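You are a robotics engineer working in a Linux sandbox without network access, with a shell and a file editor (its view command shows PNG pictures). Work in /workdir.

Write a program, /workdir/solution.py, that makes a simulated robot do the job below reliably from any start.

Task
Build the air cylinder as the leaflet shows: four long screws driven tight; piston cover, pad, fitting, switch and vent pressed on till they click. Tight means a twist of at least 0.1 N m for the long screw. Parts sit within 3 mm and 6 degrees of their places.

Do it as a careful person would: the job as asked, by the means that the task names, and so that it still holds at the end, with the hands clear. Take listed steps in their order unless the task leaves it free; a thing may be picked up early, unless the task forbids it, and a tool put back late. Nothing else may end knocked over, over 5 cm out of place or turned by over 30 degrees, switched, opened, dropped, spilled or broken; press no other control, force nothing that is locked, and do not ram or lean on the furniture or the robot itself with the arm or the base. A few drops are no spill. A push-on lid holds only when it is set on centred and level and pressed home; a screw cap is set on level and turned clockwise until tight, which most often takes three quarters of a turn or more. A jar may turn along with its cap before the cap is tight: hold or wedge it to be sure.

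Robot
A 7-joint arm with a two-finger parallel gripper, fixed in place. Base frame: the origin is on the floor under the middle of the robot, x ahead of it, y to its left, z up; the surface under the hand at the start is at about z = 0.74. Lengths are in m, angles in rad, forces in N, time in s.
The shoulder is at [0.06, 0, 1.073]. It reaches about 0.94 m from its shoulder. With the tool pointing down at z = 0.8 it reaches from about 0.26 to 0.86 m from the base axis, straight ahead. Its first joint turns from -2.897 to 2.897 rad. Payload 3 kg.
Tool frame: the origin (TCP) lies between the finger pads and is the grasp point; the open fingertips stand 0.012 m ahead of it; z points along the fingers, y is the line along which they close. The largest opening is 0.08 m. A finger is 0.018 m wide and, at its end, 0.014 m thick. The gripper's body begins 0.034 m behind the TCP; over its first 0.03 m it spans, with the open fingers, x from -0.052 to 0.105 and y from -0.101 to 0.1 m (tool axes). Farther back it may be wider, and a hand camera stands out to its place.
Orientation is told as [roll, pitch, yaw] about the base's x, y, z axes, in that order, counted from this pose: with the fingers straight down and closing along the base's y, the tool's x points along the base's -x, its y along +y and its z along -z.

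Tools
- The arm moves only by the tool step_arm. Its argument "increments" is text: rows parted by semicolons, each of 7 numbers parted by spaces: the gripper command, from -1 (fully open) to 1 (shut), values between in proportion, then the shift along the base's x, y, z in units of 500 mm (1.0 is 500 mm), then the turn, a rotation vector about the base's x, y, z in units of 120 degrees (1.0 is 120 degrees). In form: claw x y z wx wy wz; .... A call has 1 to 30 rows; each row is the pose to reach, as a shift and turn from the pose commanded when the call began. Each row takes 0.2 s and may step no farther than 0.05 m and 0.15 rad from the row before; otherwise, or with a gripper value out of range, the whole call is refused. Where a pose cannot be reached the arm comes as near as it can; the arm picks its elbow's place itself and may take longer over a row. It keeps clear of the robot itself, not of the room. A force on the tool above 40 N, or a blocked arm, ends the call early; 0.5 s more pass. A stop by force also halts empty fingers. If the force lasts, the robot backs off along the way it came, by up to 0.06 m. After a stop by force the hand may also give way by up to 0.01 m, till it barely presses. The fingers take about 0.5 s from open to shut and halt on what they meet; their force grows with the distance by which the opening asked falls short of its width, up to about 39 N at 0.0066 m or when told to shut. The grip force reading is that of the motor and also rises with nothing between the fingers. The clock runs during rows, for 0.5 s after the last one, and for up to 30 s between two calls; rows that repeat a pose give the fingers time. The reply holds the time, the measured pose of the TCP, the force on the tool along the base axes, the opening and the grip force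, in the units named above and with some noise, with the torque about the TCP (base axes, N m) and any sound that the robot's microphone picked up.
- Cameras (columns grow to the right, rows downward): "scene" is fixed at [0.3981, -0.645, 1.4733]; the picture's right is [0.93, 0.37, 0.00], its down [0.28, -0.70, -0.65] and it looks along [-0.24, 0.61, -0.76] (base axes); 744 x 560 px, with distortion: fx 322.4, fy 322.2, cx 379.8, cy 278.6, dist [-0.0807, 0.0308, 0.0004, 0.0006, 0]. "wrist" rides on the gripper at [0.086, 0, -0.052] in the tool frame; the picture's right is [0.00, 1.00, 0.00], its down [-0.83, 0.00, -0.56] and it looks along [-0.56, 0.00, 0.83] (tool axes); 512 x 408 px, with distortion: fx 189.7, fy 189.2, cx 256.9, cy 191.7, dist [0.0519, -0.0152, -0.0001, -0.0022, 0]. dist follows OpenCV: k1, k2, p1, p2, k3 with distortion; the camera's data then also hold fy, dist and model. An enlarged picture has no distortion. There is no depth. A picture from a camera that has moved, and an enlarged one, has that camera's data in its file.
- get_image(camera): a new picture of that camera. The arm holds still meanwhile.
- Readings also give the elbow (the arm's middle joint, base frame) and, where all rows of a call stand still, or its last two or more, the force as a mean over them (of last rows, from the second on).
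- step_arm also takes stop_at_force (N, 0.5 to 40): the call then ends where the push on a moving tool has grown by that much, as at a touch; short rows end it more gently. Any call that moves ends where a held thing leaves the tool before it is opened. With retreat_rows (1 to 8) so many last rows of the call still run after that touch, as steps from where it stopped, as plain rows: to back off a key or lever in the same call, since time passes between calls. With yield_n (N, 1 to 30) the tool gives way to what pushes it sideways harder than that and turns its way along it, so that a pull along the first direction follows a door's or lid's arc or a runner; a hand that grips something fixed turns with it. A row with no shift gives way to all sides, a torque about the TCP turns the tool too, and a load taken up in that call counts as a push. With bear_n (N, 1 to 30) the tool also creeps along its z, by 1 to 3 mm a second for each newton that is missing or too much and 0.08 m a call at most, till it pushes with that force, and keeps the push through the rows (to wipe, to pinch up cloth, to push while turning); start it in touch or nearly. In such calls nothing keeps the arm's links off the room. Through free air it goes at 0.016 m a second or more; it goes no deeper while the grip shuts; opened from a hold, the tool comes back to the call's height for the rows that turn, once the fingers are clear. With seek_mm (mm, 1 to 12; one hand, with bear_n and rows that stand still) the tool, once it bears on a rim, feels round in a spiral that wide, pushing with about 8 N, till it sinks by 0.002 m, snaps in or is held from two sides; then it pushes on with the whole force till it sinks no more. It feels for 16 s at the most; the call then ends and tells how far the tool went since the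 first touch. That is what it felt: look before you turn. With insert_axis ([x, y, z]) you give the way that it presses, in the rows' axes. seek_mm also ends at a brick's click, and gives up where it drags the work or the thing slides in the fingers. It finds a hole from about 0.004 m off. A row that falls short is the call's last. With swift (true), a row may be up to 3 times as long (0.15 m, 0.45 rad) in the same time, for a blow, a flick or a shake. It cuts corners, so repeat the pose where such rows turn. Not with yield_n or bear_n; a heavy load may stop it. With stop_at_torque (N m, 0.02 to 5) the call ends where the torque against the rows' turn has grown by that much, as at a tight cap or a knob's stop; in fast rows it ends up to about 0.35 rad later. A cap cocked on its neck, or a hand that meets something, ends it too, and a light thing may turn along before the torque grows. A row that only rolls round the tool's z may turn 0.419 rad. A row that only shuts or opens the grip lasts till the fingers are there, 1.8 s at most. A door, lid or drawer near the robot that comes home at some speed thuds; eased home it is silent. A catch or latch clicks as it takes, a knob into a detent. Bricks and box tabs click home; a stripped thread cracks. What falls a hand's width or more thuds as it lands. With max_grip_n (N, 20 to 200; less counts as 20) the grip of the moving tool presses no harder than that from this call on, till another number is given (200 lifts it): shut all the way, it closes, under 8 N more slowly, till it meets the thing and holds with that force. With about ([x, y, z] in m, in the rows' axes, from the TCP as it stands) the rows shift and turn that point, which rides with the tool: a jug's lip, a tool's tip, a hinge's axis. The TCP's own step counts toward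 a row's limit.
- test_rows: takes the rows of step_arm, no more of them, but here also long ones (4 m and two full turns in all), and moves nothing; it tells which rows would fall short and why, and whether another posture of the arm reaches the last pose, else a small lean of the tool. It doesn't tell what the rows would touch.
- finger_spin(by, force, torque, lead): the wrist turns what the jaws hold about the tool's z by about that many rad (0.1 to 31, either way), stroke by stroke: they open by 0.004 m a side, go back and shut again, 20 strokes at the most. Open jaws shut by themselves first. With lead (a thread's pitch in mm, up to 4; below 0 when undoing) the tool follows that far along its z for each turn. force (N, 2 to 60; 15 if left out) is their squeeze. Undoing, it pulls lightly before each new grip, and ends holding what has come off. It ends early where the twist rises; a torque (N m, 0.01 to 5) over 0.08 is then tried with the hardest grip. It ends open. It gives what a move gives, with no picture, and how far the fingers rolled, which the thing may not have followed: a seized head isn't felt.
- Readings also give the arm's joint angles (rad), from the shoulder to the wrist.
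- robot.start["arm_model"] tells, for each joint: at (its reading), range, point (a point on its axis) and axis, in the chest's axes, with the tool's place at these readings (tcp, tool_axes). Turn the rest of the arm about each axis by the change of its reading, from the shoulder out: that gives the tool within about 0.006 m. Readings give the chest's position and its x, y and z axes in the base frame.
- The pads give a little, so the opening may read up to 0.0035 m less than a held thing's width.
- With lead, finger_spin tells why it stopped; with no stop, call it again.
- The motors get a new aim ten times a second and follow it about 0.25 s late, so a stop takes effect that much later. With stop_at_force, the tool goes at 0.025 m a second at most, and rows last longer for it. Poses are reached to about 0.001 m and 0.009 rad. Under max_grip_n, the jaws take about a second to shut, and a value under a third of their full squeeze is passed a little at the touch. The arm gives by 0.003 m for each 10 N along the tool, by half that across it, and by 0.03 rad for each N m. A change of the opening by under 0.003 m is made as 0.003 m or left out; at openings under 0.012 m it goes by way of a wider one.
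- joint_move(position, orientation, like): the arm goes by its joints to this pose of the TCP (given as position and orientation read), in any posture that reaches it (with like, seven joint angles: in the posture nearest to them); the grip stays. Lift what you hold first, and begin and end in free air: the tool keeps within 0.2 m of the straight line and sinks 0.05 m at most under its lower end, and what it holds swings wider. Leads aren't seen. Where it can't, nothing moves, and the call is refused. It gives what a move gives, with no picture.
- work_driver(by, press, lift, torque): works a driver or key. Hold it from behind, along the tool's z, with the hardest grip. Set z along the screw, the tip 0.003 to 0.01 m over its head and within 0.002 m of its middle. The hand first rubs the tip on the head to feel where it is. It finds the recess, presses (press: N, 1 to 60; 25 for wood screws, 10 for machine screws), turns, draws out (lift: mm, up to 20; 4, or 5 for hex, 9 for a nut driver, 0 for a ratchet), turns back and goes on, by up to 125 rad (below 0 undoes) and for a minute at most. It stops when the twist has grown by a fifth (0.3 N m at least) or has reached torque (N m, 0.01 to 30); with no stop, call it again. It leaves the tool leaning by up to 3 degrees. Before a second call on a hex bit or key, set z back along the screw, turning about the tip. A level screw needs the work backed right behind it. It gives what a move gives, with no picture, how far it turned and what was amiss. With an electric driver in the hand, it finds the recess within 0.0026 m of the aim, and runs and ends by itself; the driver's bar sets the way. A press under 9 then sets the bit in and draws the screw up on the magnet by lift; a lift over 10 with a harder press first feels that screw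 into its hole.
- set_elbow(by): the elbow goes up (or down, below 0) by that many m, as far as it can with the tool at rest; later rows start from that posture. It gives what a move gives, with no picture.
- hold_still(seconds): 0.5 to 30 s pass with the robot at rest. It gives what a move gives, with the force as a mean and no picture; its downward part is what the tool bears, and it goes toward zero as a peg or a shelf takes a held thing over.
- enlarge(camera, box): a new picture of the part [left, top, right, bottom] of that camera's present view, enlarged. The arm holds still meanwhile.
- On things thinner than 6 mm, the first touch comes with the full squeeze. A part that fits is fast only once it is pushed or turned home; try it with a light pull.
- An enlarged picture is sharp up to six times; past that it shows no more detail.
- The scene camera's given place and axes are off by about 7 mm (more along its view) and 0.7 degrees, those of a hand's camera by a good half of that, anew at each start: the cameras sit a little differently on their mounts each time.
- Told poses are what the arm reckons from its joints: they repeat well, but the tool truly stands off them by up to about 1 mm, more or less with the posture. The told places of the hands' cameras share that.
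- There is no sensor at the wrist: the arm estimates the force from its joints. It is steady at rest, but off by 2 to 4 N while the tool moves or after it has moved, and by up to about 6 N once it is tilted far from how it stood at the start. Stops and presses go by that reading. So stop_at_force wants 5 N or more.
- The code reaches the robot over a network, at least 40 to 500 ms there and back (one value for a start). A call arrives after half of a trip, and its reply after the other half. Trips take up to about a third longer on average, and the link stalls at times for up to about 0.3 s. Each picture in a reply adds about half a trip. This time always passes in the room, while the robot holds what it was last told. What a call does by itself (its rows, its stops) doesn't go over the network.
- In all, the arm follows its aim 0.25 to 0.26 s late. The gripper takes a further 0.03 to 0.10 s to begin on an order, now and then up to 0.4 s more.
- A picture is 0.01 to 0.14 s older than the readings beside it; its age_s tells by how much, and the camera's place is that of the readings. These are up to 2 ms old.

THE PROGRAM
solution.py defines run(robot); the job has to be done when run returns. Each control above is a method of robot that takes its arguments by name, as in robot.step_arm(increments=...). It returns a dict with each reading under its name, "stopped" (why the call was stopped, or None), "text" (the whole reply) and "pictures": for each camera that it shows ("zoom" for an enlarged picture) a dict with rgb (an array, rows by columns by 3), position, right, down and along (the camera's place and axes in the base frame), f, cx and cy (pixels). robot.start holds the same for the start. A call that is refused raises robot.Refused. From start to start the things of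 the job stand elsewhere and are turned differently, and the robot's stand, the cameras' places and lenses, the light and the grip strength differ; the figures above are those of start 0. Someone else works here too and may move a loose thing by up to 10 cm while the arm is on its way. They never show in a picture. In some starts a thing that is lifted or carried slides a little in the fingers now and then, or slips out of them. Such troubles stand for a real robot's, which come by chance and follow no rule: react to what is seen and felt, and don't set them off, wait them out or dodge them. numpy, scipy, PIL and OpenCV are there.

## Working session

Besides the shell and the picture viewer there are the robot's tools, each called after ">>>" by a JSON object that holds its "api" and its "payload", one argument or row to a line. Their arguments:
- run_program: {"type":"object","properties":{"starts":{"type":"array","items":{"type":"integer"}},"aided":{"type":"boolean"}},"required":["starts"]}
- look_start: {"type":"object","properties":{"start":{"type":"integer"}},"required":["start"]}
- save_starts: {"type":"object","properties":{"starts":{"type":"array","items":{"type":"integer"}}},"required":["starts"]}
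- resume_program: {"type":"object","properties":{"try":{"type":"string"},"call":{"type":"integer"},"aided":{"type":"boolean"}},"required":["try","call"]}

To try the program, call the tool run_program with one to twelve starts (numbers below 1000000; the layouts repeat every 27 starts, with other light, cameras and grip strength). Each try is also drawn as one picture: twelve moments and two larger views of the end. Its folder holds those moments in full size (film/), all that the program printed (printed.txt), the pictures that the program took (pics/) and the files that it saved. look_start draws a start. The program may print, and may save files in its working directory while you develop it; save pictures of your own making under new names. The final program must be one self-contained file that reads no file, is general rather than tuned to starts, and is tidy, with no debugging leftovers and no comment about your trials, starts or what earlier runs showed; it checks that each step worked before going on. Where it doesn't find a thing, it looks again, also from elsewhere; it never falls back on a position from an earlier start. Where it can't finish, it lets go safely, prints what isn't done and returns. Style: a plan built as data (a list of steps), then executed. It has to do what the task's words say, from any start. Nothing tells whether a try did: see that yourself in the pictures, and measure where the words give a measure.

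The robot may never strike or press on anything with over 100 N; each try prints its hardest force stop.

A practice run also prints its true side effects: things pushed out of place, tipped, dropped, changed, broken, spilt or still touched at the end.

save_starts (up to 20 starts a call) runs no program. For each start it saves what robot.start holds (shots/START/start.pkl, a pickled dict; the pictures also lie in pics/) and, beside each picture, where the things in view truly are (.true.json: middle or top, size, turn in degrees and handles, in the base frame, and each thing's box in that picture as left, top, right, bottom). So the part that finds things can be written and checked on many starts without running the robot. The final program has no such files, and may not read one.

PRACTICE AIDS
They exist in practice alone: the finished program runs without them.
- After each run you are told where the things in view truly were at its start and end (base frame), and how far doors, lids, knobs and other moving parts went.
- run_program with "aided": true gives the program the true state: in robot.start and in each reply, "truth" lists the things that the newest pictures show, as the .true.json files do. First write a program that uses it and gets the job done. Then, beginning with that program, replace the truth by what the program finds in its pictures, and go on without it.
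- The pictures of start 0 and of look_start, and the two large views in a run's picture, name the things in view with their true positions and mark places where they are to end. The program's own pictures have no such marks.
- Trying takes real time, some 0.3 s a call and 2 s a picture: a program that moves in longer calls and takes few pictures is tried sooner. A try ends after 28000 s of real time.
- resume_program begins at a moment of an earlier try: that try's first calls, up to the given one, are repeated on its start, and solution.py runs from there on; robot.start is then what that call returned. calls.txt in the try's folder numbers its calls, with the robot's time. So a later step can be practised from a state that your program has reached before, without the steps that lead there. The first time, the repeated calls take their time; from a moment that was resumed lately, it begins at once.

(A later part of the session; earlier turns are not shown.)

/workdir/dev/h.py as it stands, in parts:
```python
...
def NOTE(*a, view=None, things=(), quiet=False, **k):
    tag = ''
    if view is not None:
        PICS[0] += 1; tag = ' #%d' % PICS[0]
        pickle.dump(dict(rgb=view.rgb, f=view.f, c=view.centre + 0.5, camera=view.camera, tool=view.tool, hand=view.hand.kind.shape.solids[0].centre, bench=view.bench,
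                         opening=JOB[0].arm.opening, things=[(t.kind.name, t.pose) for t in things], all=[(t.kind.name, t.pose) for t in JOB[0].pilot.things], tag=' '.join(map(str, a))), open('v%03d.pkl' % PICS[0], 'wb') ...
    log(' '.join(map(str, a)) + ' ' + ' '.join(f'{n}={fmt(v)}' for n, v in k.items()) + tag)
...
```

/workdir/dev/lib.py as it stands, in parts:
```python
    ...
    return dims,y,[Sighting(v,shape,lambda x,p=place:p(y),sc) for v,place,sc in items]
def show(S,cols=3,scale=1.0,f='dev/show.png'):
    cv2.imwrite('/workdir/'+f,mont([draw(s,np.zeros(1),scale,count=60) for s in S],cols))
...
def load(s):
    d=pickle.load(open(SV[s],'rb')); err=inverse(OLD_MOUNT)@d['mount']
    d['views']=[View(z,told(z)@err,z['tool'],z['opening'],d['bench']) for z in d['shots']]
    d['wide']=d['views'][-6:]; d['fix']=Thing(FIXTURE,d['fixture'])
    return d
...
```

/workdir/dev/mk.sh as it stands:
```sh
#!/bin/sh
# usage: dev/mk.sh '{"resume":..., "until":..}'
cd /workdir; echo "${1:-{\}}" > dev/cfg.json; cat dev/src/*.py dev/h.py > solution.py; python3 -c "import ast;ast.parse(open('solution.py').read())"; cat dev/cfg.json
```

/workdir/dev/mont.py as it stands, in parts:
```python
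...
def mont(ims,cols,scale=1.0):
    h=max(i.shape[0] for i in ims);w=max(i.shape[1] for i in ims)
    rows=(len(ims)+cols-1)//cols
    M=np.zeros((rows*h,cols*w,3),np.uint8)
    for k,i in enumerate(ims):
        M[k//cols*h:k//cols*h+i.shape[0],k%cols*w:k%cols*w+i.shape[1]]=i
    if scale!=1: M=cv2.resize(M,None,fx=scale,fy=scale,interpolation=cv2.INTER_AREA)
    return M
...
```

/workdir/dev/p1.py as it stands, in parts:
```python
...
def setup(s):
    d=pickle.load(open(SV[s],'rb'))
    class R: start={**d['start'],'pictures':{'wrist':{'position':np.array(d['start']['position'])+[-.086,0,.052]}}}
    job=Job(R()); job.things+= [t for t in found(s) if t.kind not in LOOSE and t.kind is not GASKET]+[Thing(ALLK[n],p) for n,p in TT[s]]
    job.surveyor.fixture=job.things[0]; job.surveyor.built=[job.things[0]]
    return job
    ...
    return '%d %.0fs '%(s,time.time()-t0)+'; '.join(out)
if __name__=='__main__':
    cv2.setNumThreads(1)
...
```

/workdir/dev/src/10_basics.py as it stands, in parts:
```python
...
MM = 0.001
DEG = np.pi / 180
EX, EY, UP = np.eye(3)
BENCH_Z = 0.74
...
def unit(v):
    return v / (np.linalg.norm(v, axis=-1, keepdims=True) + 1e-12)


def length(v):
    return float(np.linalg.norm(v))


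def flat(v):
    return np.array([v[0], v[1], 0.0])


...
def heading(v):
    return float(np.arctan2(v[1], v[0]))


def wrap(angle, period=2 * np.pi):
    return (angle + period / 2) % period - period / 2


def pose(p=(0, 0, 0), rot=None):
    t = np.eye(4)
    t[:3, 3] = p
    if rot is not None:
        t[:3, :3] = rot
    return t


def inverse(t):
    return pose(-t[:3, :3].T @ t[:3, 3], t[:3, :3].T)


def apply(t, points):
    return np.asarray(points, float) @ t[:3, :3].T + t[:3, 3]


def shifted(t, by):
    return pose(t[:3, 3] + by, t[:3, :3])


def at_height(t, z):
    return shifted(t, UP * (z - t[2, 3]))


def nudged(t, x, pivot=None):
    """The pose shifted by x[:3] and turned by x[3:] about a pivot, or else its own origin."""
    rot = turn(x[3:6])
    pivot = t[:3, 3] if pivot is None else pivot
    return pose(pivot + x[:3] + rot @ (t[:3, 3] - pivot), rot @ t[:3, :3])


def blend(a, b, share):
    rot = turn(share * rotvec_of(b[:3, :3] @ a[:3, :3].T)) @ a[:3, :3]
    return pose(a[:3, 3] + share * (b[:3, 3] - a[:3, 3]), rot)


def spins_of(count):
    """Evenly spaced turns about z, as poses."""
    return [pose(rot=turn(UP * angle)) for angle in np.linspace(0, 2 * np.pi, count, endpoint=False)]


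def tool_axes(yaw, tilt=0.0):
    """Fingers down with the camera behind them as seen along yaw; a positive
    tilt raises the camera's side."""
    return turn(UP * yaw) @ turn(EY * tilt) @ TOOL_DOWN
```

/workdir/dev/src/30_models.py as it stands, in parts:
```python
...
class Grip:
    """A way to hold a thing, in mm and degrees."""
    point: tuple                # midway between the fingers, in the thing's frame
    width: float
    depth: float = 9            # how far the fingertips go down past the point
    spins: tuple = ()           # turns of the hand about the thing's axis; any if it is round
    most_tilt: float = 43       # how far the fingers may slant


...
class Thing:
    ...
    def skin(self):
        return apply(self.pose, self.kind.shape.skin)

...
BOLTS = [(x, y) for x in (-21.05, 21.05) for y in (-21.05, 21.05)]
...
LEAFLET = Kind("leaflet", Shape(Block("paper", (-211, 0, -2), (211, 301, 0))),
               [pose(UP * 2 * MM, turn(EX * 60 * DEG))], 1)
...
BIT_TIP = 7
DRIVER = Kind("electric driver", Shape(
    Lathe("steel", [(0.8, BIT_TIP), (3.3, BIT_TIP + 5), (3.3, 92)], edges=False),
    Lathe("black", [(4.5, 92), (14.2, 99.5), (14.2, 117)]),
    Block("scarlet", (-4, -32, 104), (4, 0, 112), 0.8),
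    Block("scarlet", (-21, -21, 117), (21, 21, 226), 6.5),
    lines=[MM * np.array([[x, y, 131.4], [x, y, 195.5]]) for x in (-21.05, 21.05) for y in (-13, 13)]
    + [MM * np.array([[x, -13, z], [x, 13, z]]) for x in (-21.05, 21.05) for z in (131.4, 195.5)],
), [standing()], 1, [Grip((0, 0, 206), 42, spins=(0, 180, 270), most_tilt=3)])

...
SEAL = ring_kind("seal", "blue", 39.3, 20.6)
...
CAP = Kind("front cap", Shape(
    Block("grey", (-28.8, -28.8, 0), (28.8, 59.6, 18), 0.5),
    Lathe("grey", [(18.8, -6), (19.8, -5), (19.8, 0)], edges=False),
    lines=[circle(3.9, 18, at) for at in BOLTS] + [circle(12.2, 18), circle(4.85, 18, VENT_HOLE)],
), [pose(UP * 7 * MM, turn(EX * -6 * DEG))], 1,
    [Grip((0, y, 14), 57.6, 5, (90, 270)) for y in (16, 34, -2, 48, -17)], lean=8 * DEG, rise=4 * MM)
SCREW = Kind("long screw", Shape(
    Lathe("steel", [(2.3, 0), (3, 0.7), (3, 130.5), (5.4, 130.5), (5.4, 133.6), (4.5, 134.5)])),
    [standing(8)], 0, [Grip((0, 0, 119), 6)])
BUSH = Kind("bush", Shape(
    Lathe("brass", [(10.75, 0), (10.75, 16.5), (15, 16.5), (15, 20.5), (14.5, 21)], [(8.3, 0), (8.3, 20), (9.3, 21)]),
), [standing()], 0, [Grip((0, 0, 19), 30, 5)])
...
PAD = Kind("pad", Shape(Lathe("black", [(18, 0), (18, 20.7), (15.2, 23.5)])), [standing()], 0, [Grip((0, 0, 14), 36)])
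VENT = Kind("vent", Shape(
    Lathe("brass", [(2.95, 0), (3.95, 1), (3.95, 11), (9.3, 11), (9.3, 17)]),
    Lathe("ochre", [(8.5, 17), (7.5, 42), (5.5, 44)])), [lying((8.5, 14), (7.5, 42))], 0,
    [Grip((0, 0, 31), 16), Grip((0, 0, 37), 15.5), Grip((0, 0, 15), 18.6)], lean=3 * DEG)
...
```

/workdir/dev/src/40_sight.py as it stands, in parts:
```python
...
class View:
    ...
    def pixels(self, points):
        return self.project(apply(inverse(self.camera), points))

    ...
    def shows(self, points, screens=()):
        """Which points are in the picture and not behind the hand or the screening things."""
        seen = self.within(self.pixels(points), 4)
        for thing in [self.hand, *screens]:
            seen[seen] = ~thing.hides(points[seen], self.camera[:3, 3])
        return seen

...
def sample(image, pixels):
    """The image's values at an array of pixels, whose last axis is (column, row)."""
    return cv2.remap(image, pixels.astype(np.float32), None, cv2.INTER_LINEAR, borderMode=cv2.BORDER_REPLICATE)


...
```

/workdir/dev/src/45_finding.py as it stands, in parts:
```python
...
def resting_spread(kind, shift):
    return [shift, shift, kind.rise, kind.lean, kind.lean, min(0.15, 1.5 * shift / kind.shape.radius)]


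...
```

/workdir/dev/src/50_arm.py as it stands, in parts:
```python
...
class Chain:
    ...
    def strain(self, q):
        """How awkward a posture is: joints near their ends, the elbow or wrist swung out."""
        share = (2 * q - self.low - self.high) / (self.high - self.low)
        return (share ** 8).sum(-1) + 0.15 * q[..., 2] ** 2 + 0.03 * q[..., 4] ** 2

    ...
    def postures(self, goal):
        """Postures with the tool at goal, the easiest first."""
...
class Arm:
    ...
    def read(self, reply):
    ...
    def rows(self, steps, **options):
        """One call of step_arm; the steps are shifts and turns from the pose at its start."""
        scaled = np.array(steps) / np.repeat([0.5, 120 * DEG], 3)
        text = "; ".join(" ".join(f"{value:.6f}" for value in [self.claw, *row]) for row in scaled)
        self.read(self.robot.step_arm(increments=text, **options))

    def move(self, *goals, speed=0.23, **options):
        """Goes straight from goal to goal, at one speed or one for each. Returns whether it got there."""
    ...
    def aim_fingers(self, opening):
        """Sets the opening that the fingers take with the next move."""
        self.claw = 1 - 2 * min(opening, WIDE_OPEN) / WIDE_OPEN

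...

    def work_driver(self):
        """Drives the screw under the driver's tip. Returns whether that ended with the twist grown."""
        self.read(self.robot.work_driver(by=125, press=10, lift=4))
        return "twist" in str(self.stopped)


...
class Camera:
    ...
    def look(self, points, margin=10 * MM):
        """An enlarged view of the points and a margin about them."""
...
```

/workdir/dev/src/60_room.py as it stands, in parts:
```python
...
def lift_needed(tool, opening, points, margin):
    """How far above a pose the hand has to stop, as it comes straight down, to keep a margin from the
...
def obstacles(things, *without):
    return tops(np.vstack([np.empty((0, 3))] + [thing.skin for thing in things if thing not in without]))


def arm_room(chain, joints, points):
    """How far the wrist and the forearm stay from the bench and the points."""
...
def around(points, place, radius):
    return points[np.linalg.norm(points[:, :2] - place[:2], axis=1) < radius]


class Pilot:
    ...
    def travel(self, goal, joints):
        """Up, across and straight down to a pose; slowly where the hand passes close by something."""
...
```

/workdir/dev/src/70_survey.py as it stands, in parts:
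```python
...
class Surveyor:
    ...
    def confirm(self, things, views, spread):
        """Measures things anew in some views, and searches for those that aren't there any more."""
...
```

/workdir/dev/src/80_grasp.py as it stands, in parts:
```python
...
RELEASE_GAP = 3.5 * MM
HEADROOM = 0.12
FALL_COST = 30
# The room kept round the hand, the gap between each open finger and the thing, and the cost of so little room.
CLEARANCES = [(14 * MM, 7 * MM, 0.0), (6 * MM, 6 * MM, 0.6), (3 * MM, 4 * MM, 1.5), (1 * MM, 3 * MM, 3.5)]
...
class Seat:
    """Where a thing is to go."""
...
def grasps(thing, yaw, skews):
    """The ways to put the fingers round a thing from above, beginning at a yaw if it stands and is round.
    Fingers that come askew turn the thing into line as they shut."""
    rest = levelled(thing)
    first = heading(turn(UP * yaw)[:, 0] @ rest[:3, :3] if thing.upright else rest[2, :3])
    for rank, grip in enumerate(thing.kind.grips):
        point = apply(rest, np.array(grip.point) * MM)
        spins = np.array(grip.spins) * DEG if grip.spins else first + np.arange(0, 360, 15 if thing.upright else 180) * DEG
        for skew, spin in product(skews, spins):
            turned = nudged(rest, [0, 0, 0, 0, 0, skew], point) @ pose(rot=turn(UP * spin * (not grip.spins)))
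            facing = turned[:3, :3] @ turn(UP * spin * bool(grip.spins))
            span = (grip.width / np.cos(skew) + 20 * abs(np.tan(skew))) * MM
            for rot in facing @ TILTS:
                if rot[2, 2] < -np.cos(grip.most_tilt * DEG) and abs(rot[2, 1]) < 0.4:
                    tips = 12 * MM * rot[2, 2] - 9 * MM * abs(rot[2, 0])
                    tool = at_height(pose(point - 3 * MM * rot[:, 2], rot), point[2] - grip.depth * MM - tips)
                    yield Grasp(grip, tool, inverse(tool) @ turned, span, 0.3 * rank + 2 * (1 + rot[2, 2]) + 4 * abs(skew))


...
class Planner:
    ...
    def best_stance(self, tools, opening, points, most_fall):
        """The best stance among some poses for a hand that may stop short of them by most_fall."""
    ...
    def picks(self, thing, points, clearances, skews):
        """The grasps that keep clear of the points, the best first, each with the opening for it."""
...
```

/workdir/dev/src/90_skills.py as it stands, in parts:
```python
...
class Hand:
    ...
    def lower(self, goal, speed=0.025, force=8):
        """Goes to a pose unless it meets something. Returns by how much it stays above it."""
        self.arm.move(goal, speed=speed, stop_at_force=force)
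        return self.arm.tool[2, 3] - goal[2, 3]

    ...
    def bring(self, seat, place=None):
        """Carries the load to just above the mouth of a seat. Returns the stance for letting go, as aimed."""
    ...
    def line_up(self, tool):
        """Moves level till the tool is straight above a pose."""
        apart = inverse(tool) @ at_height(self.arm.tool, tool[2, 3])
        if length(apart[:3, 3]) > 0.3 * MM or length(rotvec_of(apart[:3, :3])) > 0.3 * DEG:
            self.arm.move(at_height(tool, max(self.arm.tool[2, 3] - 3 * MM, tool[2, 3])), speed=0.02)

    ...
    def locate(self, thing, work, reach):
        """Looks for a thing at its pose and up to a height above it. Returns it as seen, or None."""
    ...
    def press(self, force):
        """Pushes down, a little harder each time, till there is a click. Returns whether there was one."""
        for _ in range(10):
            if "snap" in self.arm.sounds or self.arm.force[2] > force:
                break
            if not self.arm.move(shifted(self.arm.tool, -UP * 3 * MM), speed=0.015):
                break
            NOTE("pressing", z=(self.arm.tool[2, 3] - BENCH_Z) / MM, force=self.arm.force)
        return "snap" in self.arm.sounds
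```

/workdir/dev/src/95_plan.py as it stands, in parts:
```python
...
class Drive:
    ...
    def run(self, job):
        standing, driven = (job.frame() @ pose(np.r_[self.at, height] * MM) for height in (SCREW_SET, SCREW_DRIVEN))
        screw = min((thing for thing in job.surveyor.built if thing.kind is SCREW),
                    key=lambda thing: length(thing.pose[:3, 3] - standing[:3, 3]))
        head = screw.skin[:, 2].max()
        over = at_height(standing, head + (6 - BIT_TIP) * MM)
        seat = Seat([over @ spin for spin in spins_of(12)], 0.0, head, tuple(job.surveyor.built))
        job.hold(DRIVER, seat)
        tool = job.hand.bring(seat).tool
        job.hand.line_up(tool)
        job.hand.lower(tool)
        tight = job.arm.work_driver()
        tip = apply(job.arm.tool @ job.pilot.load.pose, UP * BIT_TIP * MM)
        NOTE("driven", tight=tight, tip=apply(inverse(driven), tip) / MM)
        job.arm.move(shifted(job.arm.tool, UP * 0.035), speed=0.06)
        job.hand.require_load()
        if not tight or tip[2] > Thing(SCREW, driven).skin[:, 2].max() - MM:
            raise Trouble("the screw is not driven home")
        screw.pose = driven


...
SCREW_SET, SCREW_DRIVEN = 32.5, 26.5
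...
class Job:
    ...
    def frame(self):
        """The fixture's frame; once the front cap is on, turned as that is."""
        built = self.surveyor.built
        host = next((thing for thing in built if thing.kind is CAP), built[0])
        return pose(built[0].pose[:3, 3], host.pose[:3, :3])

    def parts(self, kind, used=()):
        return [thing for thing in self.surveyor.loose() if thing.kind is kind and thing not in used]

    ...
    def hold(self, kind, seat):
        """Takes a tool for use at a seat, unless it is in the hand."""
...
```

```bash
cd /workdir; python3 - <<'E'
def sub(f,a,b):
    s=open(f).read(); assert s.count(a)==1,(f,a,s.count(a)); open(f,'w').write(s.replace(a,b))
sub('dev/src/30_models.py',"    most_tilt: float = 43       # how far the fingers may slant\n","    most_tilt: float = 90       # how far the camera's side may be raised\n")
sub('dev/src/30_models.py',"spins=(0, 180, 270), most_tilt=3)","spins=(0, 90, 180), most_tilt=3)")
sub('dev/src/80_grasp.py',"if rot[2, 2] < -np.cos(grip.most_tilt * DEG) and abs(rot[2, 1]) < 0.4:","if rot[2, 2] < -np.cos(MOST_SLANT) and rot[2, 0] < np.sin(grip.most_tilt * DEG) and abs(rot[2, 1]) < 0.4:")
sub('dev/src/80_grasp.py',"HEADROOM = 0.12\n","HEADROOM = 0.12\nMOST_SLANT = 43 * DEG\n")
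E
cat > dev/x3.py <<'E'
DRIVER.grips[0].most_tilt=-28; DRIVER.grips[0].spins=(90,)
arm,hand=job.arm,job.hand
def rep(tag,driven):
    tip=apply(arm.tool@job.pilot.load.pose,UP*BIT_TIP*MM); r=arm.robot.last
    NOTE(tag,tip=apply(inverse(driven),tip)/MM,F=arm.force,M=r['moment'],tilt=np.arctan2(arm.tool[2,0],-arm.tool[2,2])/DEG,heard=arm.sounds.strip() or '-',stopped=str(arm.stopped)[:200])
for k,at in enumerate(BOLTS):
    standing, driven = (job.frame() @ pose(np.r_[at, height] * MM) for height in (SCREW_SET, SCREW_DRIVEN))
    screw = min((t for t in job.surveyor.built if t.kind is SCREW), key=lambda t: length(t.pose[:3, 3] - standing[:3, 3]))
    head = screw.skin[:, 2].max()
    over = at_height(standing, head + (6 - BIT_TIP) * MM)
    seat = Seat([over @ spin for spin in spins_of(12)], 0.0, head, tuple(job.surveyor.built))
    job.hold(DRIVER, seat)
    tool = shifted(hand.bring(seat).tool, [[0,0,0],[1.5*MM,0,0],[0,2.5*MM,0],[0,0,0]][k])
    hand.line_up(tool); hand.lower(tool); arm.sounds=''
    rep('above',driven)
    if k<3:
        for j in range(8):
            try: arm.rows([np.zeros(6)]*8,bear_n=16,insert_axis=[0,0,-1],**({'seek_mm':4} if k==2 and j==0 else {}))
            except arm.robot.Refused: arm.move(shifted(arm.tool,-UP*(12 if j==0 else 3)*MM),speed=.01,stop_at_force=14); arm.read(arm.robot.hold_still(seconds=1))
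            rep('bear',driven)
            if 'click' in arm.sounds: break
        arm.read(arm.robot.hold_still(seconds=1)); rep('after',driven)
    else:
        arm.work_driver(); rep('work',driven)
    arm.move(shifted(arm.tool, UP * 0.035), speed=0.06); rep('up',driven)
    screw.pose=driven
    hand.locate(screw,seat.work,8*MM)
E
dev/mk.sh '{"resume":"/workdir/runs/025_start27/state21.pkl","first":25,"until":26,"exec":"/workdir/dev/x3.py"}'
```

```text
{"resume":"/workdir/runs/025_start27/state21.pkl","first":25,"until":26,"exec":"/workdir/dev/x3.py"}
```

>>> {"api": "resume_program", "payload": {
  "try": "025_start27",
  "call": 357
}}

```text
start 27: the program ran to its end; ended at 660 s after 66 calls; force stops 0; side effects: none; picture: runs/026_start27/film.png
truly, at the start (base frame, m): piston rod middle [0.409, 0.489, 0.818], turned -143.0 degrees; piston seal middle [0.687, 0.413, 0.744], turned -152.0 degrees; magnet ring middle [0.313, 0.529, 0.744], turned 25.0 degrees; piston seal middle [0.456, 0.416, 0.744], turned 70.0 degrees; return spring middle [0.333, 0.467, 0.76], turned -177.0 degrees; bumper ring middle [0.62, 0.429, 0.744], turned -141.0 degrees; barrel gasket middle [0.378, 0.333, 0.758], turned -56.0 degrees; cylinder barrel middle [0.711, -0.038, 0.79], turned -29.0 degrees; front cap middle [0.503, 0.265, 0.755], turned -61.0 degrees; rod bush middle [0.626, 0.155, 0.751], turned -103.0 degrees; wiper ring middle [0.717, 0.045, 0.744], turned 130.0 degrees; piston cover middle [0.431, 0.674, 0.744], turned 36.0 degrees; stopper pad middle [0.902, -0.092, 0.751], turned -88.0 degrees; air fitting middle [0.218, 0.532, 0.748], turned 149.0 degrees; vent filter middle [0.697, 0.308, 0.748], turned 112.0 degrees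; piston switch middle [0.537, 0.465, 0.775], turned -48.0 degrees
truly, at the end (base frame, m): piston rod middle [0.612, 0.286, 0.852], turned -168.0 degrees; cylinder barrel middle [0.612, 0.287, 0.828], turned 4.0 degrees; front cap middle [0.623, 0.297, 0.884], turned -45.0 degrees; rod bush middle [0.626, 0.155, 0.751], turned -103.0 degrees; wiper ring middle [0.717, 0.045, 0.744], turned 130.0 degrees; stopper pad middle [0.902, -0.092, 0.751], turned -88.0 degrees; vent filter middle [0.697, 0.308, 0.748], turned 112.0 degrees; piston switch middle [0.576, 0.322, 0.787], turned 135.0 degrees; long screw middle [0.612, 0.316, 0.833], turned -66.0 degrees; long screw middle [0.582, 0.286, 0.833], turned 161.0 degrees; long screw middle [0.612, 0.257, 0.833], turned -25.0 degrees; electric cross screwdriver middle [0.846, 0.189, 0.899], turned -50.0 degrees; way bar (green end pushed in: it drives in; red: o middle [0.842, 0.186, 0.848], slid to 0.005 (shut -0.005, open 0.005); cross screwdriver middle [0.902, 0.126, 0.841], turned -49.0 degrees; tool block middle [0.875, 0.157, 0.775], turned -49.0 degrees; screw block middle [0.836, 0.032, 0.769], turned -55.0 degrees
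truly, parts that move: way bar (green end pushed in: it drives in; red: o slides from -5 (shut) to 5 (open) mm: 5 at the start, 5 to 5 on the way, 5 at the end
real 814 s
```

```bash
cd /workdir; cat runs/026*/log.txt | cut -c1-260
```

```text
 549.6   confirm electric driver score=0.34 shift=[-0.31 -0.60 -0.03]
 551.4   confirm electric driver score=0.21 shift=[-0.13 -0.01 0.10] #1
 556.4 grip electric driver short=-0.30 opening=42.00 width=42.00
 561.4 aim rank=0.00 support=[0.54 0.54 0.55] moved=[0.24 0.39 -0.08] turned=0.11 shift=[-0.35 -0.21 -0.26] #2
 563.7 aim rank=0.00 support=[0.54 0.55 0.55] moved=[0.31 0.35 -0.07] turned=0.11 shift=[-0.12 -0.22 -0.24] #3
 565.3 above tip=[-0.08 0.75 146.64] F=[0.50 -2.40 -3.90] M=[0.07 0.16 0.21] tilt=-30.31 heard=- stopped=None
 567.5 bear tip=[0.81 0.08 136.25] F=[0.60 -4.50 11.80] M=[-0.18 0.51 0.27] tilt=-30.48 heard=- stopped=None
 569.8 bear tip=[0.81 -0.06 132.45] F=[1.10 -4.50 11.30] M=[-0.16 0.41 0.29] tilt=-30.48 heard=- stopped=None
 572.0    step_arm: stopped=None F=[1.90 -4.80 13.70] heard=click
 572.0 bear tip=[0.95 1.20 131.65] F=[1.90 -4.80 13.70] M=[-0.12 0.50 0.64] tilt=-30.60 heard=click stopped=None
 573.7 after tip=[0.91 0.83 131.65] F=[2.60 -4.20 12.70] M=[0.00 0.37 0.48] tilt=-30.48 heard=click stopped=None
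 575.1 up tip=[0.07 0.66 158.65] F=[1.10 -2.10 -3.90] M=[0.11 0.14 0.04] tilt=-30.42 heard=click stopped=None
 575.1 locate long screw score=0.29 off=[-0.24 0.03 3.49] lean=1.58 yaw=0.00 shift=[-0.38 -0.66 -0.33] #4
 577.9 aim rank=0.00 support=[0.54 0.54 0.54] moved=[0.09 0.43 0.01] turned=0.16 shift=[0.00 -0.10 -0.00] #5
 580.2 aim rank=0.00 support=[0.52 0.52 0.52] moved=[0.24 0.39 0.03] turned=0.13 shift=[-0.29 -0.10 -0.25] #6
 582.5 above tip=[0.47 1.24 146.29] F=[1.20 -3.50 -4.10] M=[0.19 0.11 0.11] tilt=-30.08 heard=- stopped=None
 584.8 bear tip=[0.49 1.40 136.09] F=[-1.40 -3.50 10.10] M=[-0.13 0.66 0.15] tilt=-30.19 heard=- stopped=None
 587.0 bear tip=[1.08 3.94 131.83] F=[0.00 -1.70 10.40] M=[0.35 -0.47 0.64] tilt=-30.88 heard=- stopped=None
 589.3    step_arm: stopped=None F=[1.20 -2.30 13.70] heard=click
 589.3 bear tip=[1.38 4.16 131.63] F=[1.20 -2.30 13.70] M=[0.11 0.34 0.24] tilt=-30.83 heard=click stopped=None
 590.9 after tip=[1.34 4.34 131.64] F=[1.80 -2.80 13.50] M=[0.17 0.23 0.28] tilt=-31.00 heard=click stopped=None
 592.2 up tip=[0.87 1.04 156.89] F=[0.60 -3.90 -5.10] M=[0.36 0.22 0.16] tilt=-30.19 heard=click stopped=None
 592.2 locate long screw score=0.33 off=[-0.03 0.04 -0.01] lean=0.25 yaw=0.00 shift=[-0.45 -0.48 -0.60] #7
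 596.1 aim rank=0.00 support=[0.56 0.55 0.56] moved=[0.86 0.16 -0.52] turned=0.38 shift=[-0.36 0.02 -0.06] #8
 598.5 aim rank=0.00 support=[0.54 0.53 0.56] moved=[0.96 0.22 -0.54] turned=0.39 shift=[-0.54 0.20 -0.22] #9
 601.0 above tip=[-2.44 1.43 146.18] F=[2.20 -2.90 -2.30] M=[0.04 0.40 0.14] tilt=-30.42 heard=- stopped=None
 608.4    step_arm: stopped=stopped in row 8: it sank and bears again, or is held from t F=[0.60 -3.70 -2.00] the tool went since the first touch=[-0.0014, 0.0008, -0.0086] heard=click
 608.4 bear tip=[-0.00 1.39 131.63] F=[0.60 -3.70 -2.00] M=[0.25 0.07 0.18] tilt=-31.00 heard=click stopped=stopped in row 8: it sank and bears again, or is held from two sides; the commanded pose is now the measured one
 610.1 after tip=[0.14 1.39 131.73] F=[0.40 -4.00 -3.20] M=[0.26 0.09 0.23] tilt=-31.00 heard=click stopped=None
 611.3 up tip=[-0.32 1.29 166.33] F=[2.10 -3.30 -3.00] M=[0.30 0.43 0.05] tilt=-31.06 heard=click stopped=None
 611.3 locate long screw score=0.37 off=[-0.00 0.03 0.00] lean=0.22 yaw=0.00 shift=[-0.66 -0.76 -0.37] #10
 614.1 aim rank=0.00 support=[0.51 0.52 0.52] moved=[0.85 -0.05 -0.58] turned=0.40 shift=[-0.51 -0.10 -0.19] #11
 616.4 aim rank=0.00 support=[0.50 0.50 0.51] moved=[0.89 0.03 -0.55] turned=0.39 shift=[-0.31 0.09 -0.12] #12
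 618.8 above tip=[-0.16 -1.30 146.31] F=[-0.30 -1.80 -2.50] M=[0.08 0.09 0.18] tilt=-30.08 heard=- stopped=None
 642.1    work_driver: stopped=the twist has grown F=[2.10 -2.40 -5.70] heard=click turned=0.0
 642.1 work tip=[3.38 5.00 132.72] F=[2.10 -2.40 -5.70] M=[0.32 0.17 0.16] tilt=-38.97 heard=click stopped=the twist has grown
 643.3 up tip=[2.06 4.85 168.49] F=[1.90 -4.90 -2.20] M=[0.35 0.31 0.12] tilt=-38.92 heard=click stopped=None
 643.3 locate long screw score=0.35 off=[-0.22 -0.11 3.32] lean=1.69 yaw=0.00 shift=[-0.96 0.02 -0.61] #13
 643.3 == STATE 25 call 411 real 789: put the electric driver back in its rack
 649.0 aim rank=0.00 support=[0.49 0.52 0.53] moved=[2.37 0.20 -1.62] turned=1.18 shift=[0.00 0.00 0.00] #14
 650.6 aim rank=1.00 support=[0.48 0.53 0.54] moved=[3.00 0.22 -2.17] turned=2.06 shift=[0.00 0.00 0.00] #15
 655.4 lowered short=0.36 fall=0.00 force=[1.10 -1.80 0.70]
 658.3 locate electric driver score=0.23 off=[-0.29 0.21 0.53] lean=0.88 yaw=-0.31 shift=[-0.85 -0.32 -0.29] #16
 658.3 == STATE 26 call 422 real 813: end
```

```bash
cd /workdir; export OMP_NUM_THREADS=1 OPENBLAS_NUM_THREADS=1; python3 - <<'E'
def sub(f,a,b):
    s=open(f).read(); assert s.count(a)==1,(f,a,s.count(a)); open(f,'w').write(s.replace(a,b))
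sub('dev/src/50_arm.py','''    def work_driver(self):
        """Drives the screw under the driver's tip. Returns whether that ended with the twist grown."""
        self.read(self.robot.work_driver(by=125, press=10, lift=4))
        return "twist" in str(self.stopped)
''','''    def bear_down(self, force, **options):
        """Creeps straight down till the tool pushes with a force, and keeps that up for a while."""
        self.rows([np.zeros(6)] * 8, bear_n=force, insert_axis=[0, 0, -1], **options)
''')
sub('dev/src/90_skills.py','''        return "snap" in self.arm.sounds
''','''        return "snap" in self.arm.sounds

    def drive(self):
        """Feels for the recess under the driver's tip and bears on it, which runs the driver till
        its clutch clicks. Returns whether it did."""
        self.arm.sounds = ""
        self.arm.bear_down(16, seek_mm=4)
        for _ in range(4):
            if "click" not in self.arm.sounds:
                self.arm.bear_down(18)
        return "click" in self.arm.sounds
''')
sub('dev/src/95_plan.py',"tight = job.arm.work_driver()","tight = job.hand.drive()")
sub('dev/src/95_plan.py',"head + (6 - BIT_TIP) * MM","head + (4 - BIT_TIP) * MM")
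E
cat > dev/p3.py <<'E'
from p1 import *
def crop(s,name,R=0.15,N=400):
    d=load(s); job=setup(s); things,pl=job.things,job.planner; F=things[0]
    c=[t for t in things if t.kind.name==name]
    t=min(c,key=lambda t:len(list(pl.picks(t,obstacles(things,t),CLEARANCES,[0.])))) if len(c)>1 else c[0]
    v=max(d['wide'],key=lambda v:v.shows(t.skin,[o for o in things if o is not t]).mean()-length(flat(v.camera[:3,3]-t.centre)))
    out=unit(flat(t.centre-pl.chain.shoulder)); fr=pose(flat(t.centre)+UP*(BENCH_Z+.008),F.pose[:3,:3])
    g=np.linspace(-R,R,N); P=apply(fr,np.dstack([*np.meshgrid(g,-g),np.zeros((N,N))]))
    im=sample(np.ascontiguousarray(v.rgb[...,::-1]),v.pixels(P)); im=cv2.convertScaleAbs(im,alpha=1.3)
    o=fr[:3,:3].T@-out; cv2.line(im,(N//2,N//2)+np.int32([o[0]*N*.35,-o[1]*N*.35]),(N//2,N//2)+np.int32([o[0]*N*.5,-o[1]*N*.5]),(0,255,0),2)
    for k in things:
        if k.kind is LEAFLET: continue
        q=apply(inverse(fr),k.skin); px=np.int32((q[:,:2]*[1,-1]+R)/(2*R)*N); cv2.polylines(im,[cv2.convexHull(px)],True,(0,0,255) if k is t else (255,255,0),1)
    cv2.putText(im,'%d %s r%.3f'%(s,name,length(flat(t.centre-pl.chain.shoulder))),(4,16),0,.5,(0,255,255),1)
    return im
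if __name__=='__main__':
    cases=[(0,'vent'),(2,'vent'),(17,'vent'),(24,'fitting'),(3,'front cap'),(7,'front cap'),(24,'front cap'),(4,'seal'),(3,'bush'),(5,'pad'),(10,'pad'),(17,'pad')]
    cv2.imwrite('dev/show.png',mont([crop(*c) for c in cases],4))
E
python3 dev/p3.py
```

```text
(no output)
```

View /workdir/dev/show.png

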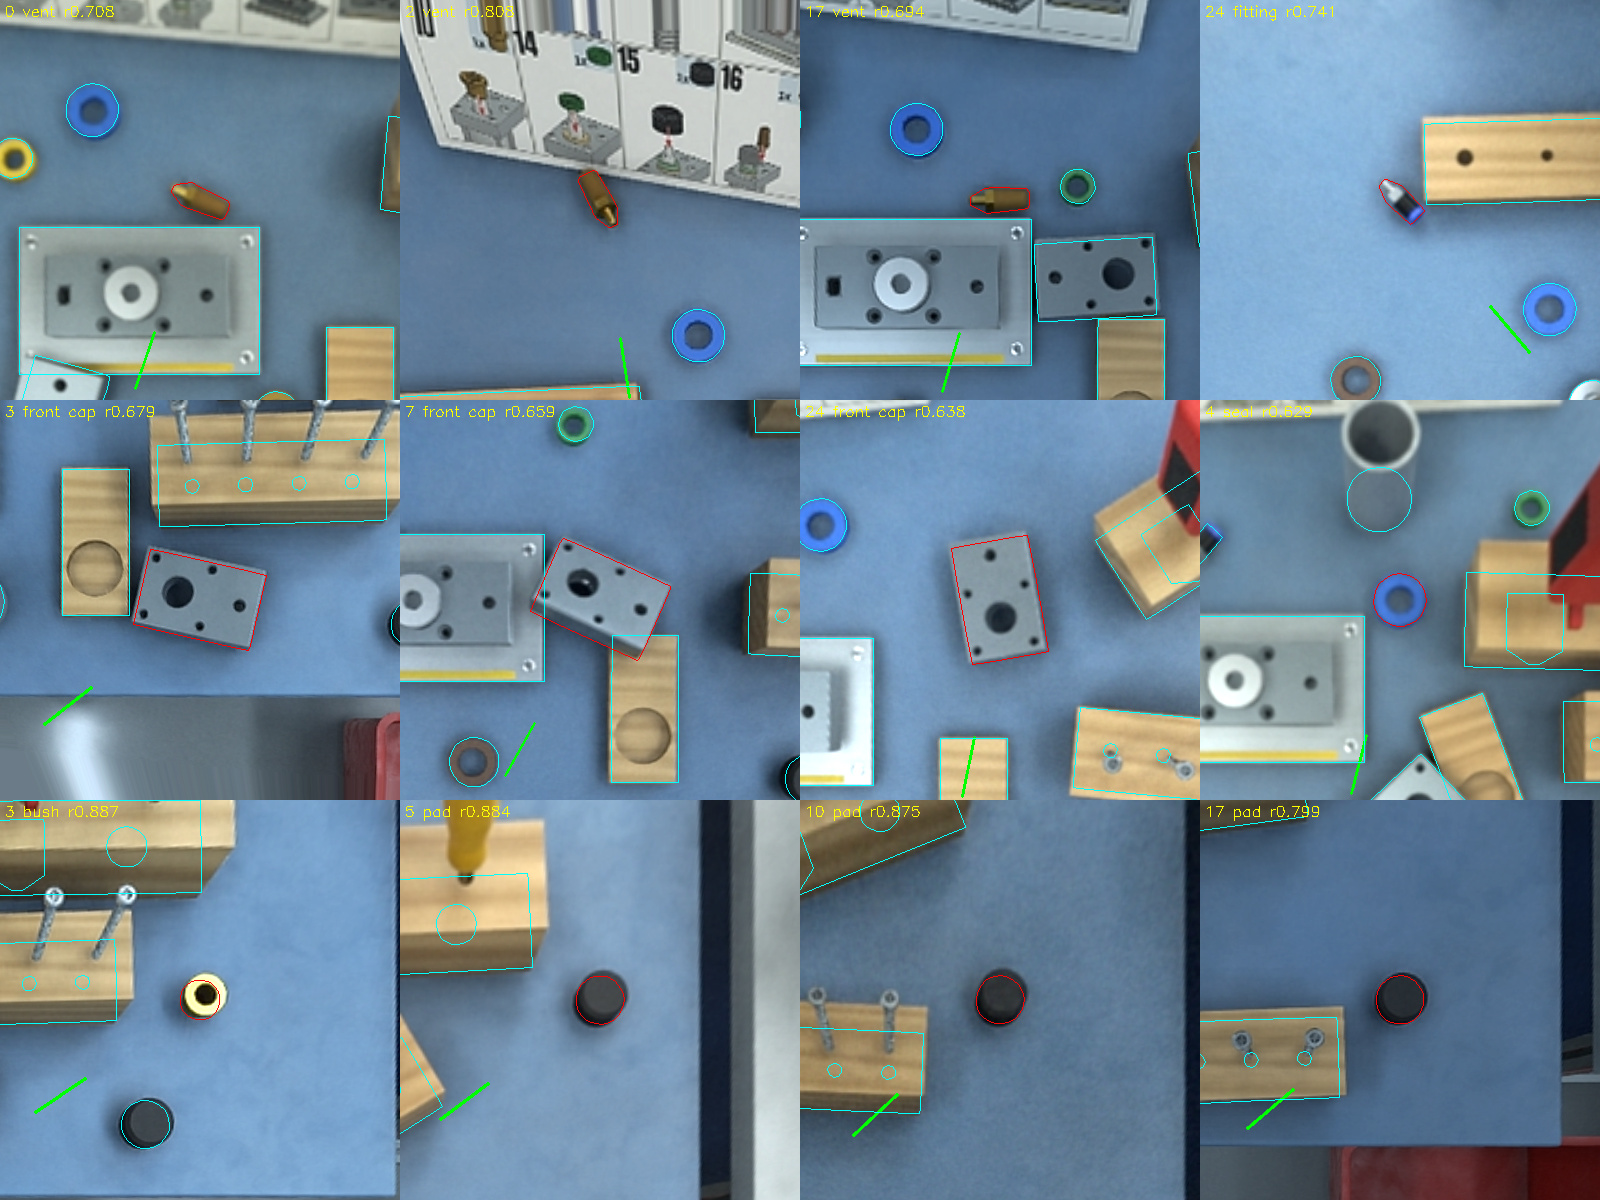

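```bash
cd /workdir; cat > dev/x4.py <<'E'
arm,hand,pl,sv=job.arm,job.hand,job.planner,job.surveyor
F=job.frame()
def drag(kind,local,opening,by,twist=0,tilts=(0,),yaws=None,force=10):
    t=job.parts(kind)[0]; pts=obstacles(job.things,t)
    p=apply(t.pose,np.array(local)*MM)
    if not t.upright: p=p+UP*6.5*MM
    yaws=yaws or [t.yaw/DEG,t.yaw/DEG+180]
    tools=[pose(p,tool_axes(y*DEG,k*DEG))@pose([9*MM*np.sign(k),0,-12*MM]) for y in yaws for k in tilts]
    st=pl.best_stance(tools,opening*MM,pts,0.0)
    if not st: NOTE('no stance',kind.name); return
    arm.aim_fingers(opening*MM)
    job.pilot.travel(shifted(st.tool,UP*0.05),st.joints)
    sv.confirm([t],[hand.look(t.skin,.02)],resting_spread(kind,2*MM)); t0=copy(t)
    p2=apply(t.pose,np.array(local)*MM)+(0 if t.upright else UP*6.5*MM); tool=shifted(st.tool,p2-p)
    job.pilot.travel(shifted(tool,UP*0.01),st.joints)
    h=hand.lower(shifted(tool,-UP*5*MM),force=6)-5*MM
    by=F[:3,:3]@np.r_[by,0]*MM; start=arm.tool
    goal=nudged(arm.tool,np.r_[by,0,0,twist*DEG],p2)
    arm.move(*[blend(start,goal,k) for k in (0,0,0,.2,.4,.6,.8,1)],speed=0.03,bear_n=force,insert_axis=[0,0,-1])
    NOTE('dragged',kind.name,h=h/MM,F=arm.force,went=F[:3,:3].T@(arm.tool[:3,3]-start[:3,3])/MM,tilt=np.arctan2(tool[2,0],-tool[2,2])/DEG,stopped=str(arm.stopped))
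    arm.move(shifted(arm.tool,UP*.06),speed=.06)
    v=hand.look(t.skin,.07); NOTE('after',view=v,things=[t0,Thing(kind,nudged(t0.pose,np.r_[by,0,0,twist*DEG],p2))])
    t.pose=nudged(t0.pose,np.r_[by,0,0,twist*DEG],p2)
    sv.confirm([t],[v],resting_spread(kind,8*MM)); t=job.parts(kind)[0]
    NOTE('result',kind.name,moved=F[:3,:3].T@(t.centre-t0.centre)/MM,turned=wrap(t.yaw-t0.yaw)/DEG)
A=list(range(0,360,15))
for a,k in [((VENT,(0,0,26),10,(0,35)),{}),((PAD,(0,0,23.5),0,(-25,-25)),dict(tilts=(25,30),yaws=A)),((BUSH,(0,0,21),0,(0,-20)),dict(yaws=A)),((SEAL,(0,0,8),0,(0,30)),dict(yaws=A)),((CAP,(0,0,18),26,(-40,0),45),dict(yaws=A))]:
    try: drag(*a,**k)
    except Trouble as e: NOTE('TROUBLE',e)
E
dev/mk.sh '{"resume":"/workdir/runs/025_start27/state01.pkl","until":1,"exec":"/workdir/dev/x4.py"}'
```

```text
{"resume":"/workdir/runs/025_start27/state01.pkl","until":1,"exec":"/workdir/dev/x4.py"}
```

>>> {"api": "resume_program", "payload": {
  "try": "025_start27",
  "call": 26
}}

```text
start 27: the program ran to its end; ended at 131 s after 45 calls; force stops 1, the hardest at 40 N; side effects: none; picture: runs/027_start27/film.png
truly, at the start (base frame, m): piston rod middle [0.409, 0.489, 0.818], turned -143.0 degrees; piston seal middle [0.687, 0.413, 0.744], turned -152.0 degrees; magnet ring middle [0.313, 0.529, 0.744], turned 25.0 degrees; piston seal middle [0.456, 0.416, 0.744], turned 70.0 degrees; return spring middle [0.333, 0.467, 0.76], turned -177.0 degrees; bumper ring middle [0.62, 0.429, 0.744], turned -141.0 degrees; barrel gasket middle [0.378, 0.333, 0.758], turned -56.0 degrees; cylinder barrel middle [0.711, -0.038, 0.79], turned -29.0 degrees; front cap middle [0.503, 0.265, 0.755], turned -61.0 degrees; rod bush middle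 [0.626, 0.155, 0.751], turned -103.0 degrees; wiper ring middle [0.717, 0.045, 0.744], turned 130.0 degrees; piston cover middle [0.431, 0.674, 0.744], turned 36.0 degrees; stopper pad middle [0.902, -0.092, 0.751], turned -88.0 degrees; air fitting middle [0.218, 0.532, 0.748], turned 149.0 degrees; vent filter middle [0.697, 0.308, 0.748], turned 112.0 degrees; piston switch middle [0.537, 0.465, 0.775], turned -48.0 degrees
truly, at the end (base frame, m): piston rod middle [0.409, 0.489, 0.818], turned -143.0 degrees; piston seal middle [0.687, 0.413, 0.744], turned -152.0 degrees; magnet ring middle [0.313, 0.529, 0.744], turned 25.0 degrees; piston seal middle [0.466, 0.425, 0.744], turned 70.0 degrees; return spring middle [0.333, 0.467, 0.76], turned -177.0 degrees; bumper ring middle [0.62, 0.429, 0.744], turned -141.0 degrees; barrel gasket middle [0.378, 0.333, 0.758], turned -56.0 degrees; cylinder barrel middle [0.711, -0.038, 0.79], turned -29.0 degrees; front cap middle [0.471, 0.303, 0.752], turned -29.0 degrees; rod bush middle [0.612, 0.143, 0.751], turned -102.0 degrees; wiper ring middle [0.717, 0.045, 0.744], turned 130.0 degrees; piston cover middle [0.431, 0.674, 0.744], turned 36.0 degrees; air fitting middle [0.218, 0.532, 0.748], turned 149.0 degrees; vent filter middle [0.723, 0.331, 0.748], turned 110.0 degrees; piston switch middle [0.537, 0.465, 0.775], turned -48.0 degrees; long screw middle [0.802, 0.081, 0.815], turned -55.0 degrees
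real 134 s
```

```bash
cd /workdir; cat runs/027*/log.txt | cut -c1-260
```

```text
  67.2   confirm vent score=0.31 shift=[-0.38 -0.24 -0.40]
  70.2    step_arm: stopped=stopped in row 3: the force on the tool changed by as much a F=[1.80 -1.20 0.80] 
  72.8 dragged vent h=2.87 F=[0.10 -4.70 10.20] went=[1.68 35.14 -1.90] tilt=0.00 stopped=None
  74.0    step_arm: stopped=stopped in row 4: the held thing left the tool; the commande F=[1.70 -1.30 2.60] 
  74.0 after  #1
  74.0   confirm vent score=0.41 shift=[0.90 -2.22 -0.23]
  74.0 result vent moved=[2.20 34.06 -0.23] turned=-1.05
  83.3   confirm pad score=0.44 shift=[-0.35 -0.97 0.03]
  86.4    step_arm: stopped=stopped in row 3: the force on the tool changed by as much a F=[1.30 -3.60 1.80] 
  89.1 dragged pad h=-0.45 F=[9.40 -4.20 13.00] went=[-21.53 -23.44 -0.19] tilt=30.00 stopped=None
  90.7 after  #2
  90.7   confirm pad score=0.57 shift=[12.73 -1.29 -0.69]
  90.7 result pad moved=[-15.07 -16.92 -0.69] turned=0.00
  96.9   confirm bush score=0.34 shift=[-0.31 0.18 0.85]
 100.0    step_arm: stopped=stopped in row 4: the force on the tool changed by as much a F=[1.60 -2.50 -0.10] 
 101.7 dragged bush h=-0.40 F=[3.10 0.70 10.00] went=[-0.59 -18.38 -0.20] tilt=0.00 stopped=None
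 103.3 after  #3
 103.3   confirm bush score=0.40 shift=[1.60 1.30 0.09]
 103.3 result bush moved=[0.22 -17.95 0.09] turned=0.00
 108.6   confirm seal score=0.48 shift=[0.31 0.13 0.60]
 111.9    step_arm: stopped=stopped in row 4: the force on the tool changed by as much a F=[2.80 -0.80 1.20] 
 113.3    step_arm: stopped=stopped in row 4: the force on the tool passed its limit at  F=[2.30 -1.90 1.00] stops so far=1, the hardest at 40 N
 113.3 dragged seal h=-0.28 F=[2.30 -1.90 1.00] went=[0.10 17.18 -0.00] tilt=0.00 stopped=stopped in row 4: the force on the tool passed its limit at 40 N (the readings are from after the stop); the commanded pose is now the measured one
 115.0    step_arm: stopped=None F=[1.80 -0.20 -1.30] stops so far=1, the hardest at 40 N
 115.0 after  #4
 115.0   confirm seal score=0.49 shift=[-12.01 -11.49 -0.14]
 115.0 result seal moved=[-0.40 13.38 -0.14] turned=0.00
 116.6    step_arm: stopped=None F=[2.20 0.40 -1.70] stops so far=1, the hardest at 40 N
 118.9    joint_move: stopped=None F=[1.40 -0.80 -1.00] stops so far=1, the hardest at 40 N
 120.3    step_arm: stopped=None F=[2.40 -1.40 0.30] stops so far=1, the hardest at 40 N
 120.3   confirm front cap score=0.46 shift=[0.06 -0.38 1.28]
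 122.0    step_arm: stopped=None F=[3.70 -0.10 0.00] stops so far=1, the hardest at 40 N
 123.5    step_arm: stopped=stopped in row 4: the force on the tool changed by as much a F=[1.60 -0.10 0.00] stops so far=1, the hardest at 40 N
 126.2    step_arm: stopped=None F=[2.00 -6.60 11.40] stops so far=1, the hardest at 40 N
 126.2 dragged front cap h=1.40 F=[2.00 -6.60 11.40] went=[-37.83 0.27 -0.49] tilt=0.00 stopped=None
 127.8    step_arm: stopped=None F=[1.40 -1.00 -1.80] stops so far=1, the hardest at 40 N
 127.8 after  #5
 127.8   confirm front cap score=0.43 shift=[6.91 2.41 -2.27]
 127.8 result front cap moved=[-49.20 4.89 -2.27] turned=31.60
 127.8 == STATE 1 call 70 real 131: end
 130.8    step_arm: stopped=None F=[2.80 -0.20 0.90] stops so far=1, the hardest at 40 N
```

```bash
cd /workdir; export OMP_NUM_THREADS=1 OPENBLAS_NUM_THREADS=1; cat > dev/t.py <<'E'
from p1 import *
def work(a):
    s,kind,top=a
    job=setup(s); ch=job.arm.chain; t=job.parts(kind)[0]; out=unit(flat(t.centre-ch.shoulder)); y0=heading(out)
    scene=[x for x in job.things if not x.kind.grips or x.kind is DRIVER]; pts=around(obstacles(scene),t.centre,.5); res=[]
    for mode in ('grasp','drag'):
      for off in (0,4,8):
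        good=[]
        for yaw in range(-60,61,10):
          for sg in (1,-1):
            for tl in range(10,66,5):
                rot=tool_axes(y0+(yaw+180*(sg>0))*DEG,sg*tl*DEG); ahead=unit(flat(rot[:,2]))
                if mode=='grasp':
                    g=kind.grips[0]; p=apply(t.pose,np.array(g.point)*MM)-ahead*off*MM; tips=12*MM*rot[2,2]-9*MM*abs(rot[2,0])
                    T=at_height(pose(p-3*MM*rot[:,2],rot),p[2]-g.depth*MM-tips); op=(g.width+6)*MM
                    l=lift_needed(T,op,pts,1*MM)
                    if l>(g.depth-2)*MM: continue
                    T=shifted(T,UP*l)
                else:
                    T=pose(flat(t.centre)+UP*(BENCH_Z+top*MM)-ahead*off*MM,rot)@pose([-9*MM*sg,0,-12*MM]); 
                    T2=pose(flat(t.centre)+UP*(BENCH_Z+top*MM)-ahead*off*MM,rot)@pose([9*MM*sg,0,-12*MM]); T=max(T,T2,key=lambda T:T[2,3])
                    if lift_needed(T,0,pts,1*MM)>0: continue
                q=ch.postures(T)
                if q: good.append((yaw,sg*tl,round(arm_room(ch,q[0],pts)/MM),round(q[0][3],2),round(float(ch.strain(q[0])),1)))
        res.append(f'{s} {kind.name} {mode} off{off} n={len(good)} {[tuple(map(float,g)) for g in sorted(good,key=lambda g:-g[3])[:5]]}')
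    return '\n'.join(res)
with Pool(2) as p:
    for o in p.imap(work,[(3,BUSH,21),(5,PAD,23.5),(10,PAD,23.5),(17,PAD,23.5)]): print(o,flush=True)
E
time python3 dev/t.py; python3 - <<'E'
import pickle,numpy as np
d=pickle.load(open('/workdir/shots/0/start.pkl','rb'));print(d['arm_model']['range'])
E
```

```text
[[-2.86234, 2.86234], [-1.72788, 1.72788], [-2.86234, 2.86234], [0.10472, 3.03687], [-2.86234, 2.86234], [-0.57596, 3.12414], [-3.64774, 2.07694]]multiprocessing.pool.RemoteTraceback: 
"""
Traceback (most recent call last):
  File "/workdir/dev/t.py", line 4, in work
    job=setup(s); ch=job.arm.chain; t=job.parts(kind)[0]; out=unit(flat(t.centre-ch.shoulder)); y0=heading(out)
                                      ~~~~~~~~~~~~~~~^^^
IndexError: list index out of range
"""

The above exception was the direct cause of the following exception:

Traceback (most recent call last):
  File "/workdir/dev/t.py", line 28, in <module>
    for o in p.imap(work,[(3,BUSH,21),(5,PAD,23.5),(10,PAD,23.5),(17,PAD,23.5)]): print(o,flush=True)
             ~~~~~~^^^^^^^^^^^^^^^^^^^^^^^^^^^^^^^^^^^^^^^^^^^^^^^^^^^^^^^^^^^^^
IndexError: list index out of range

real	0m0.933s
user	0m0.532s
sys	0m0.176s
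```

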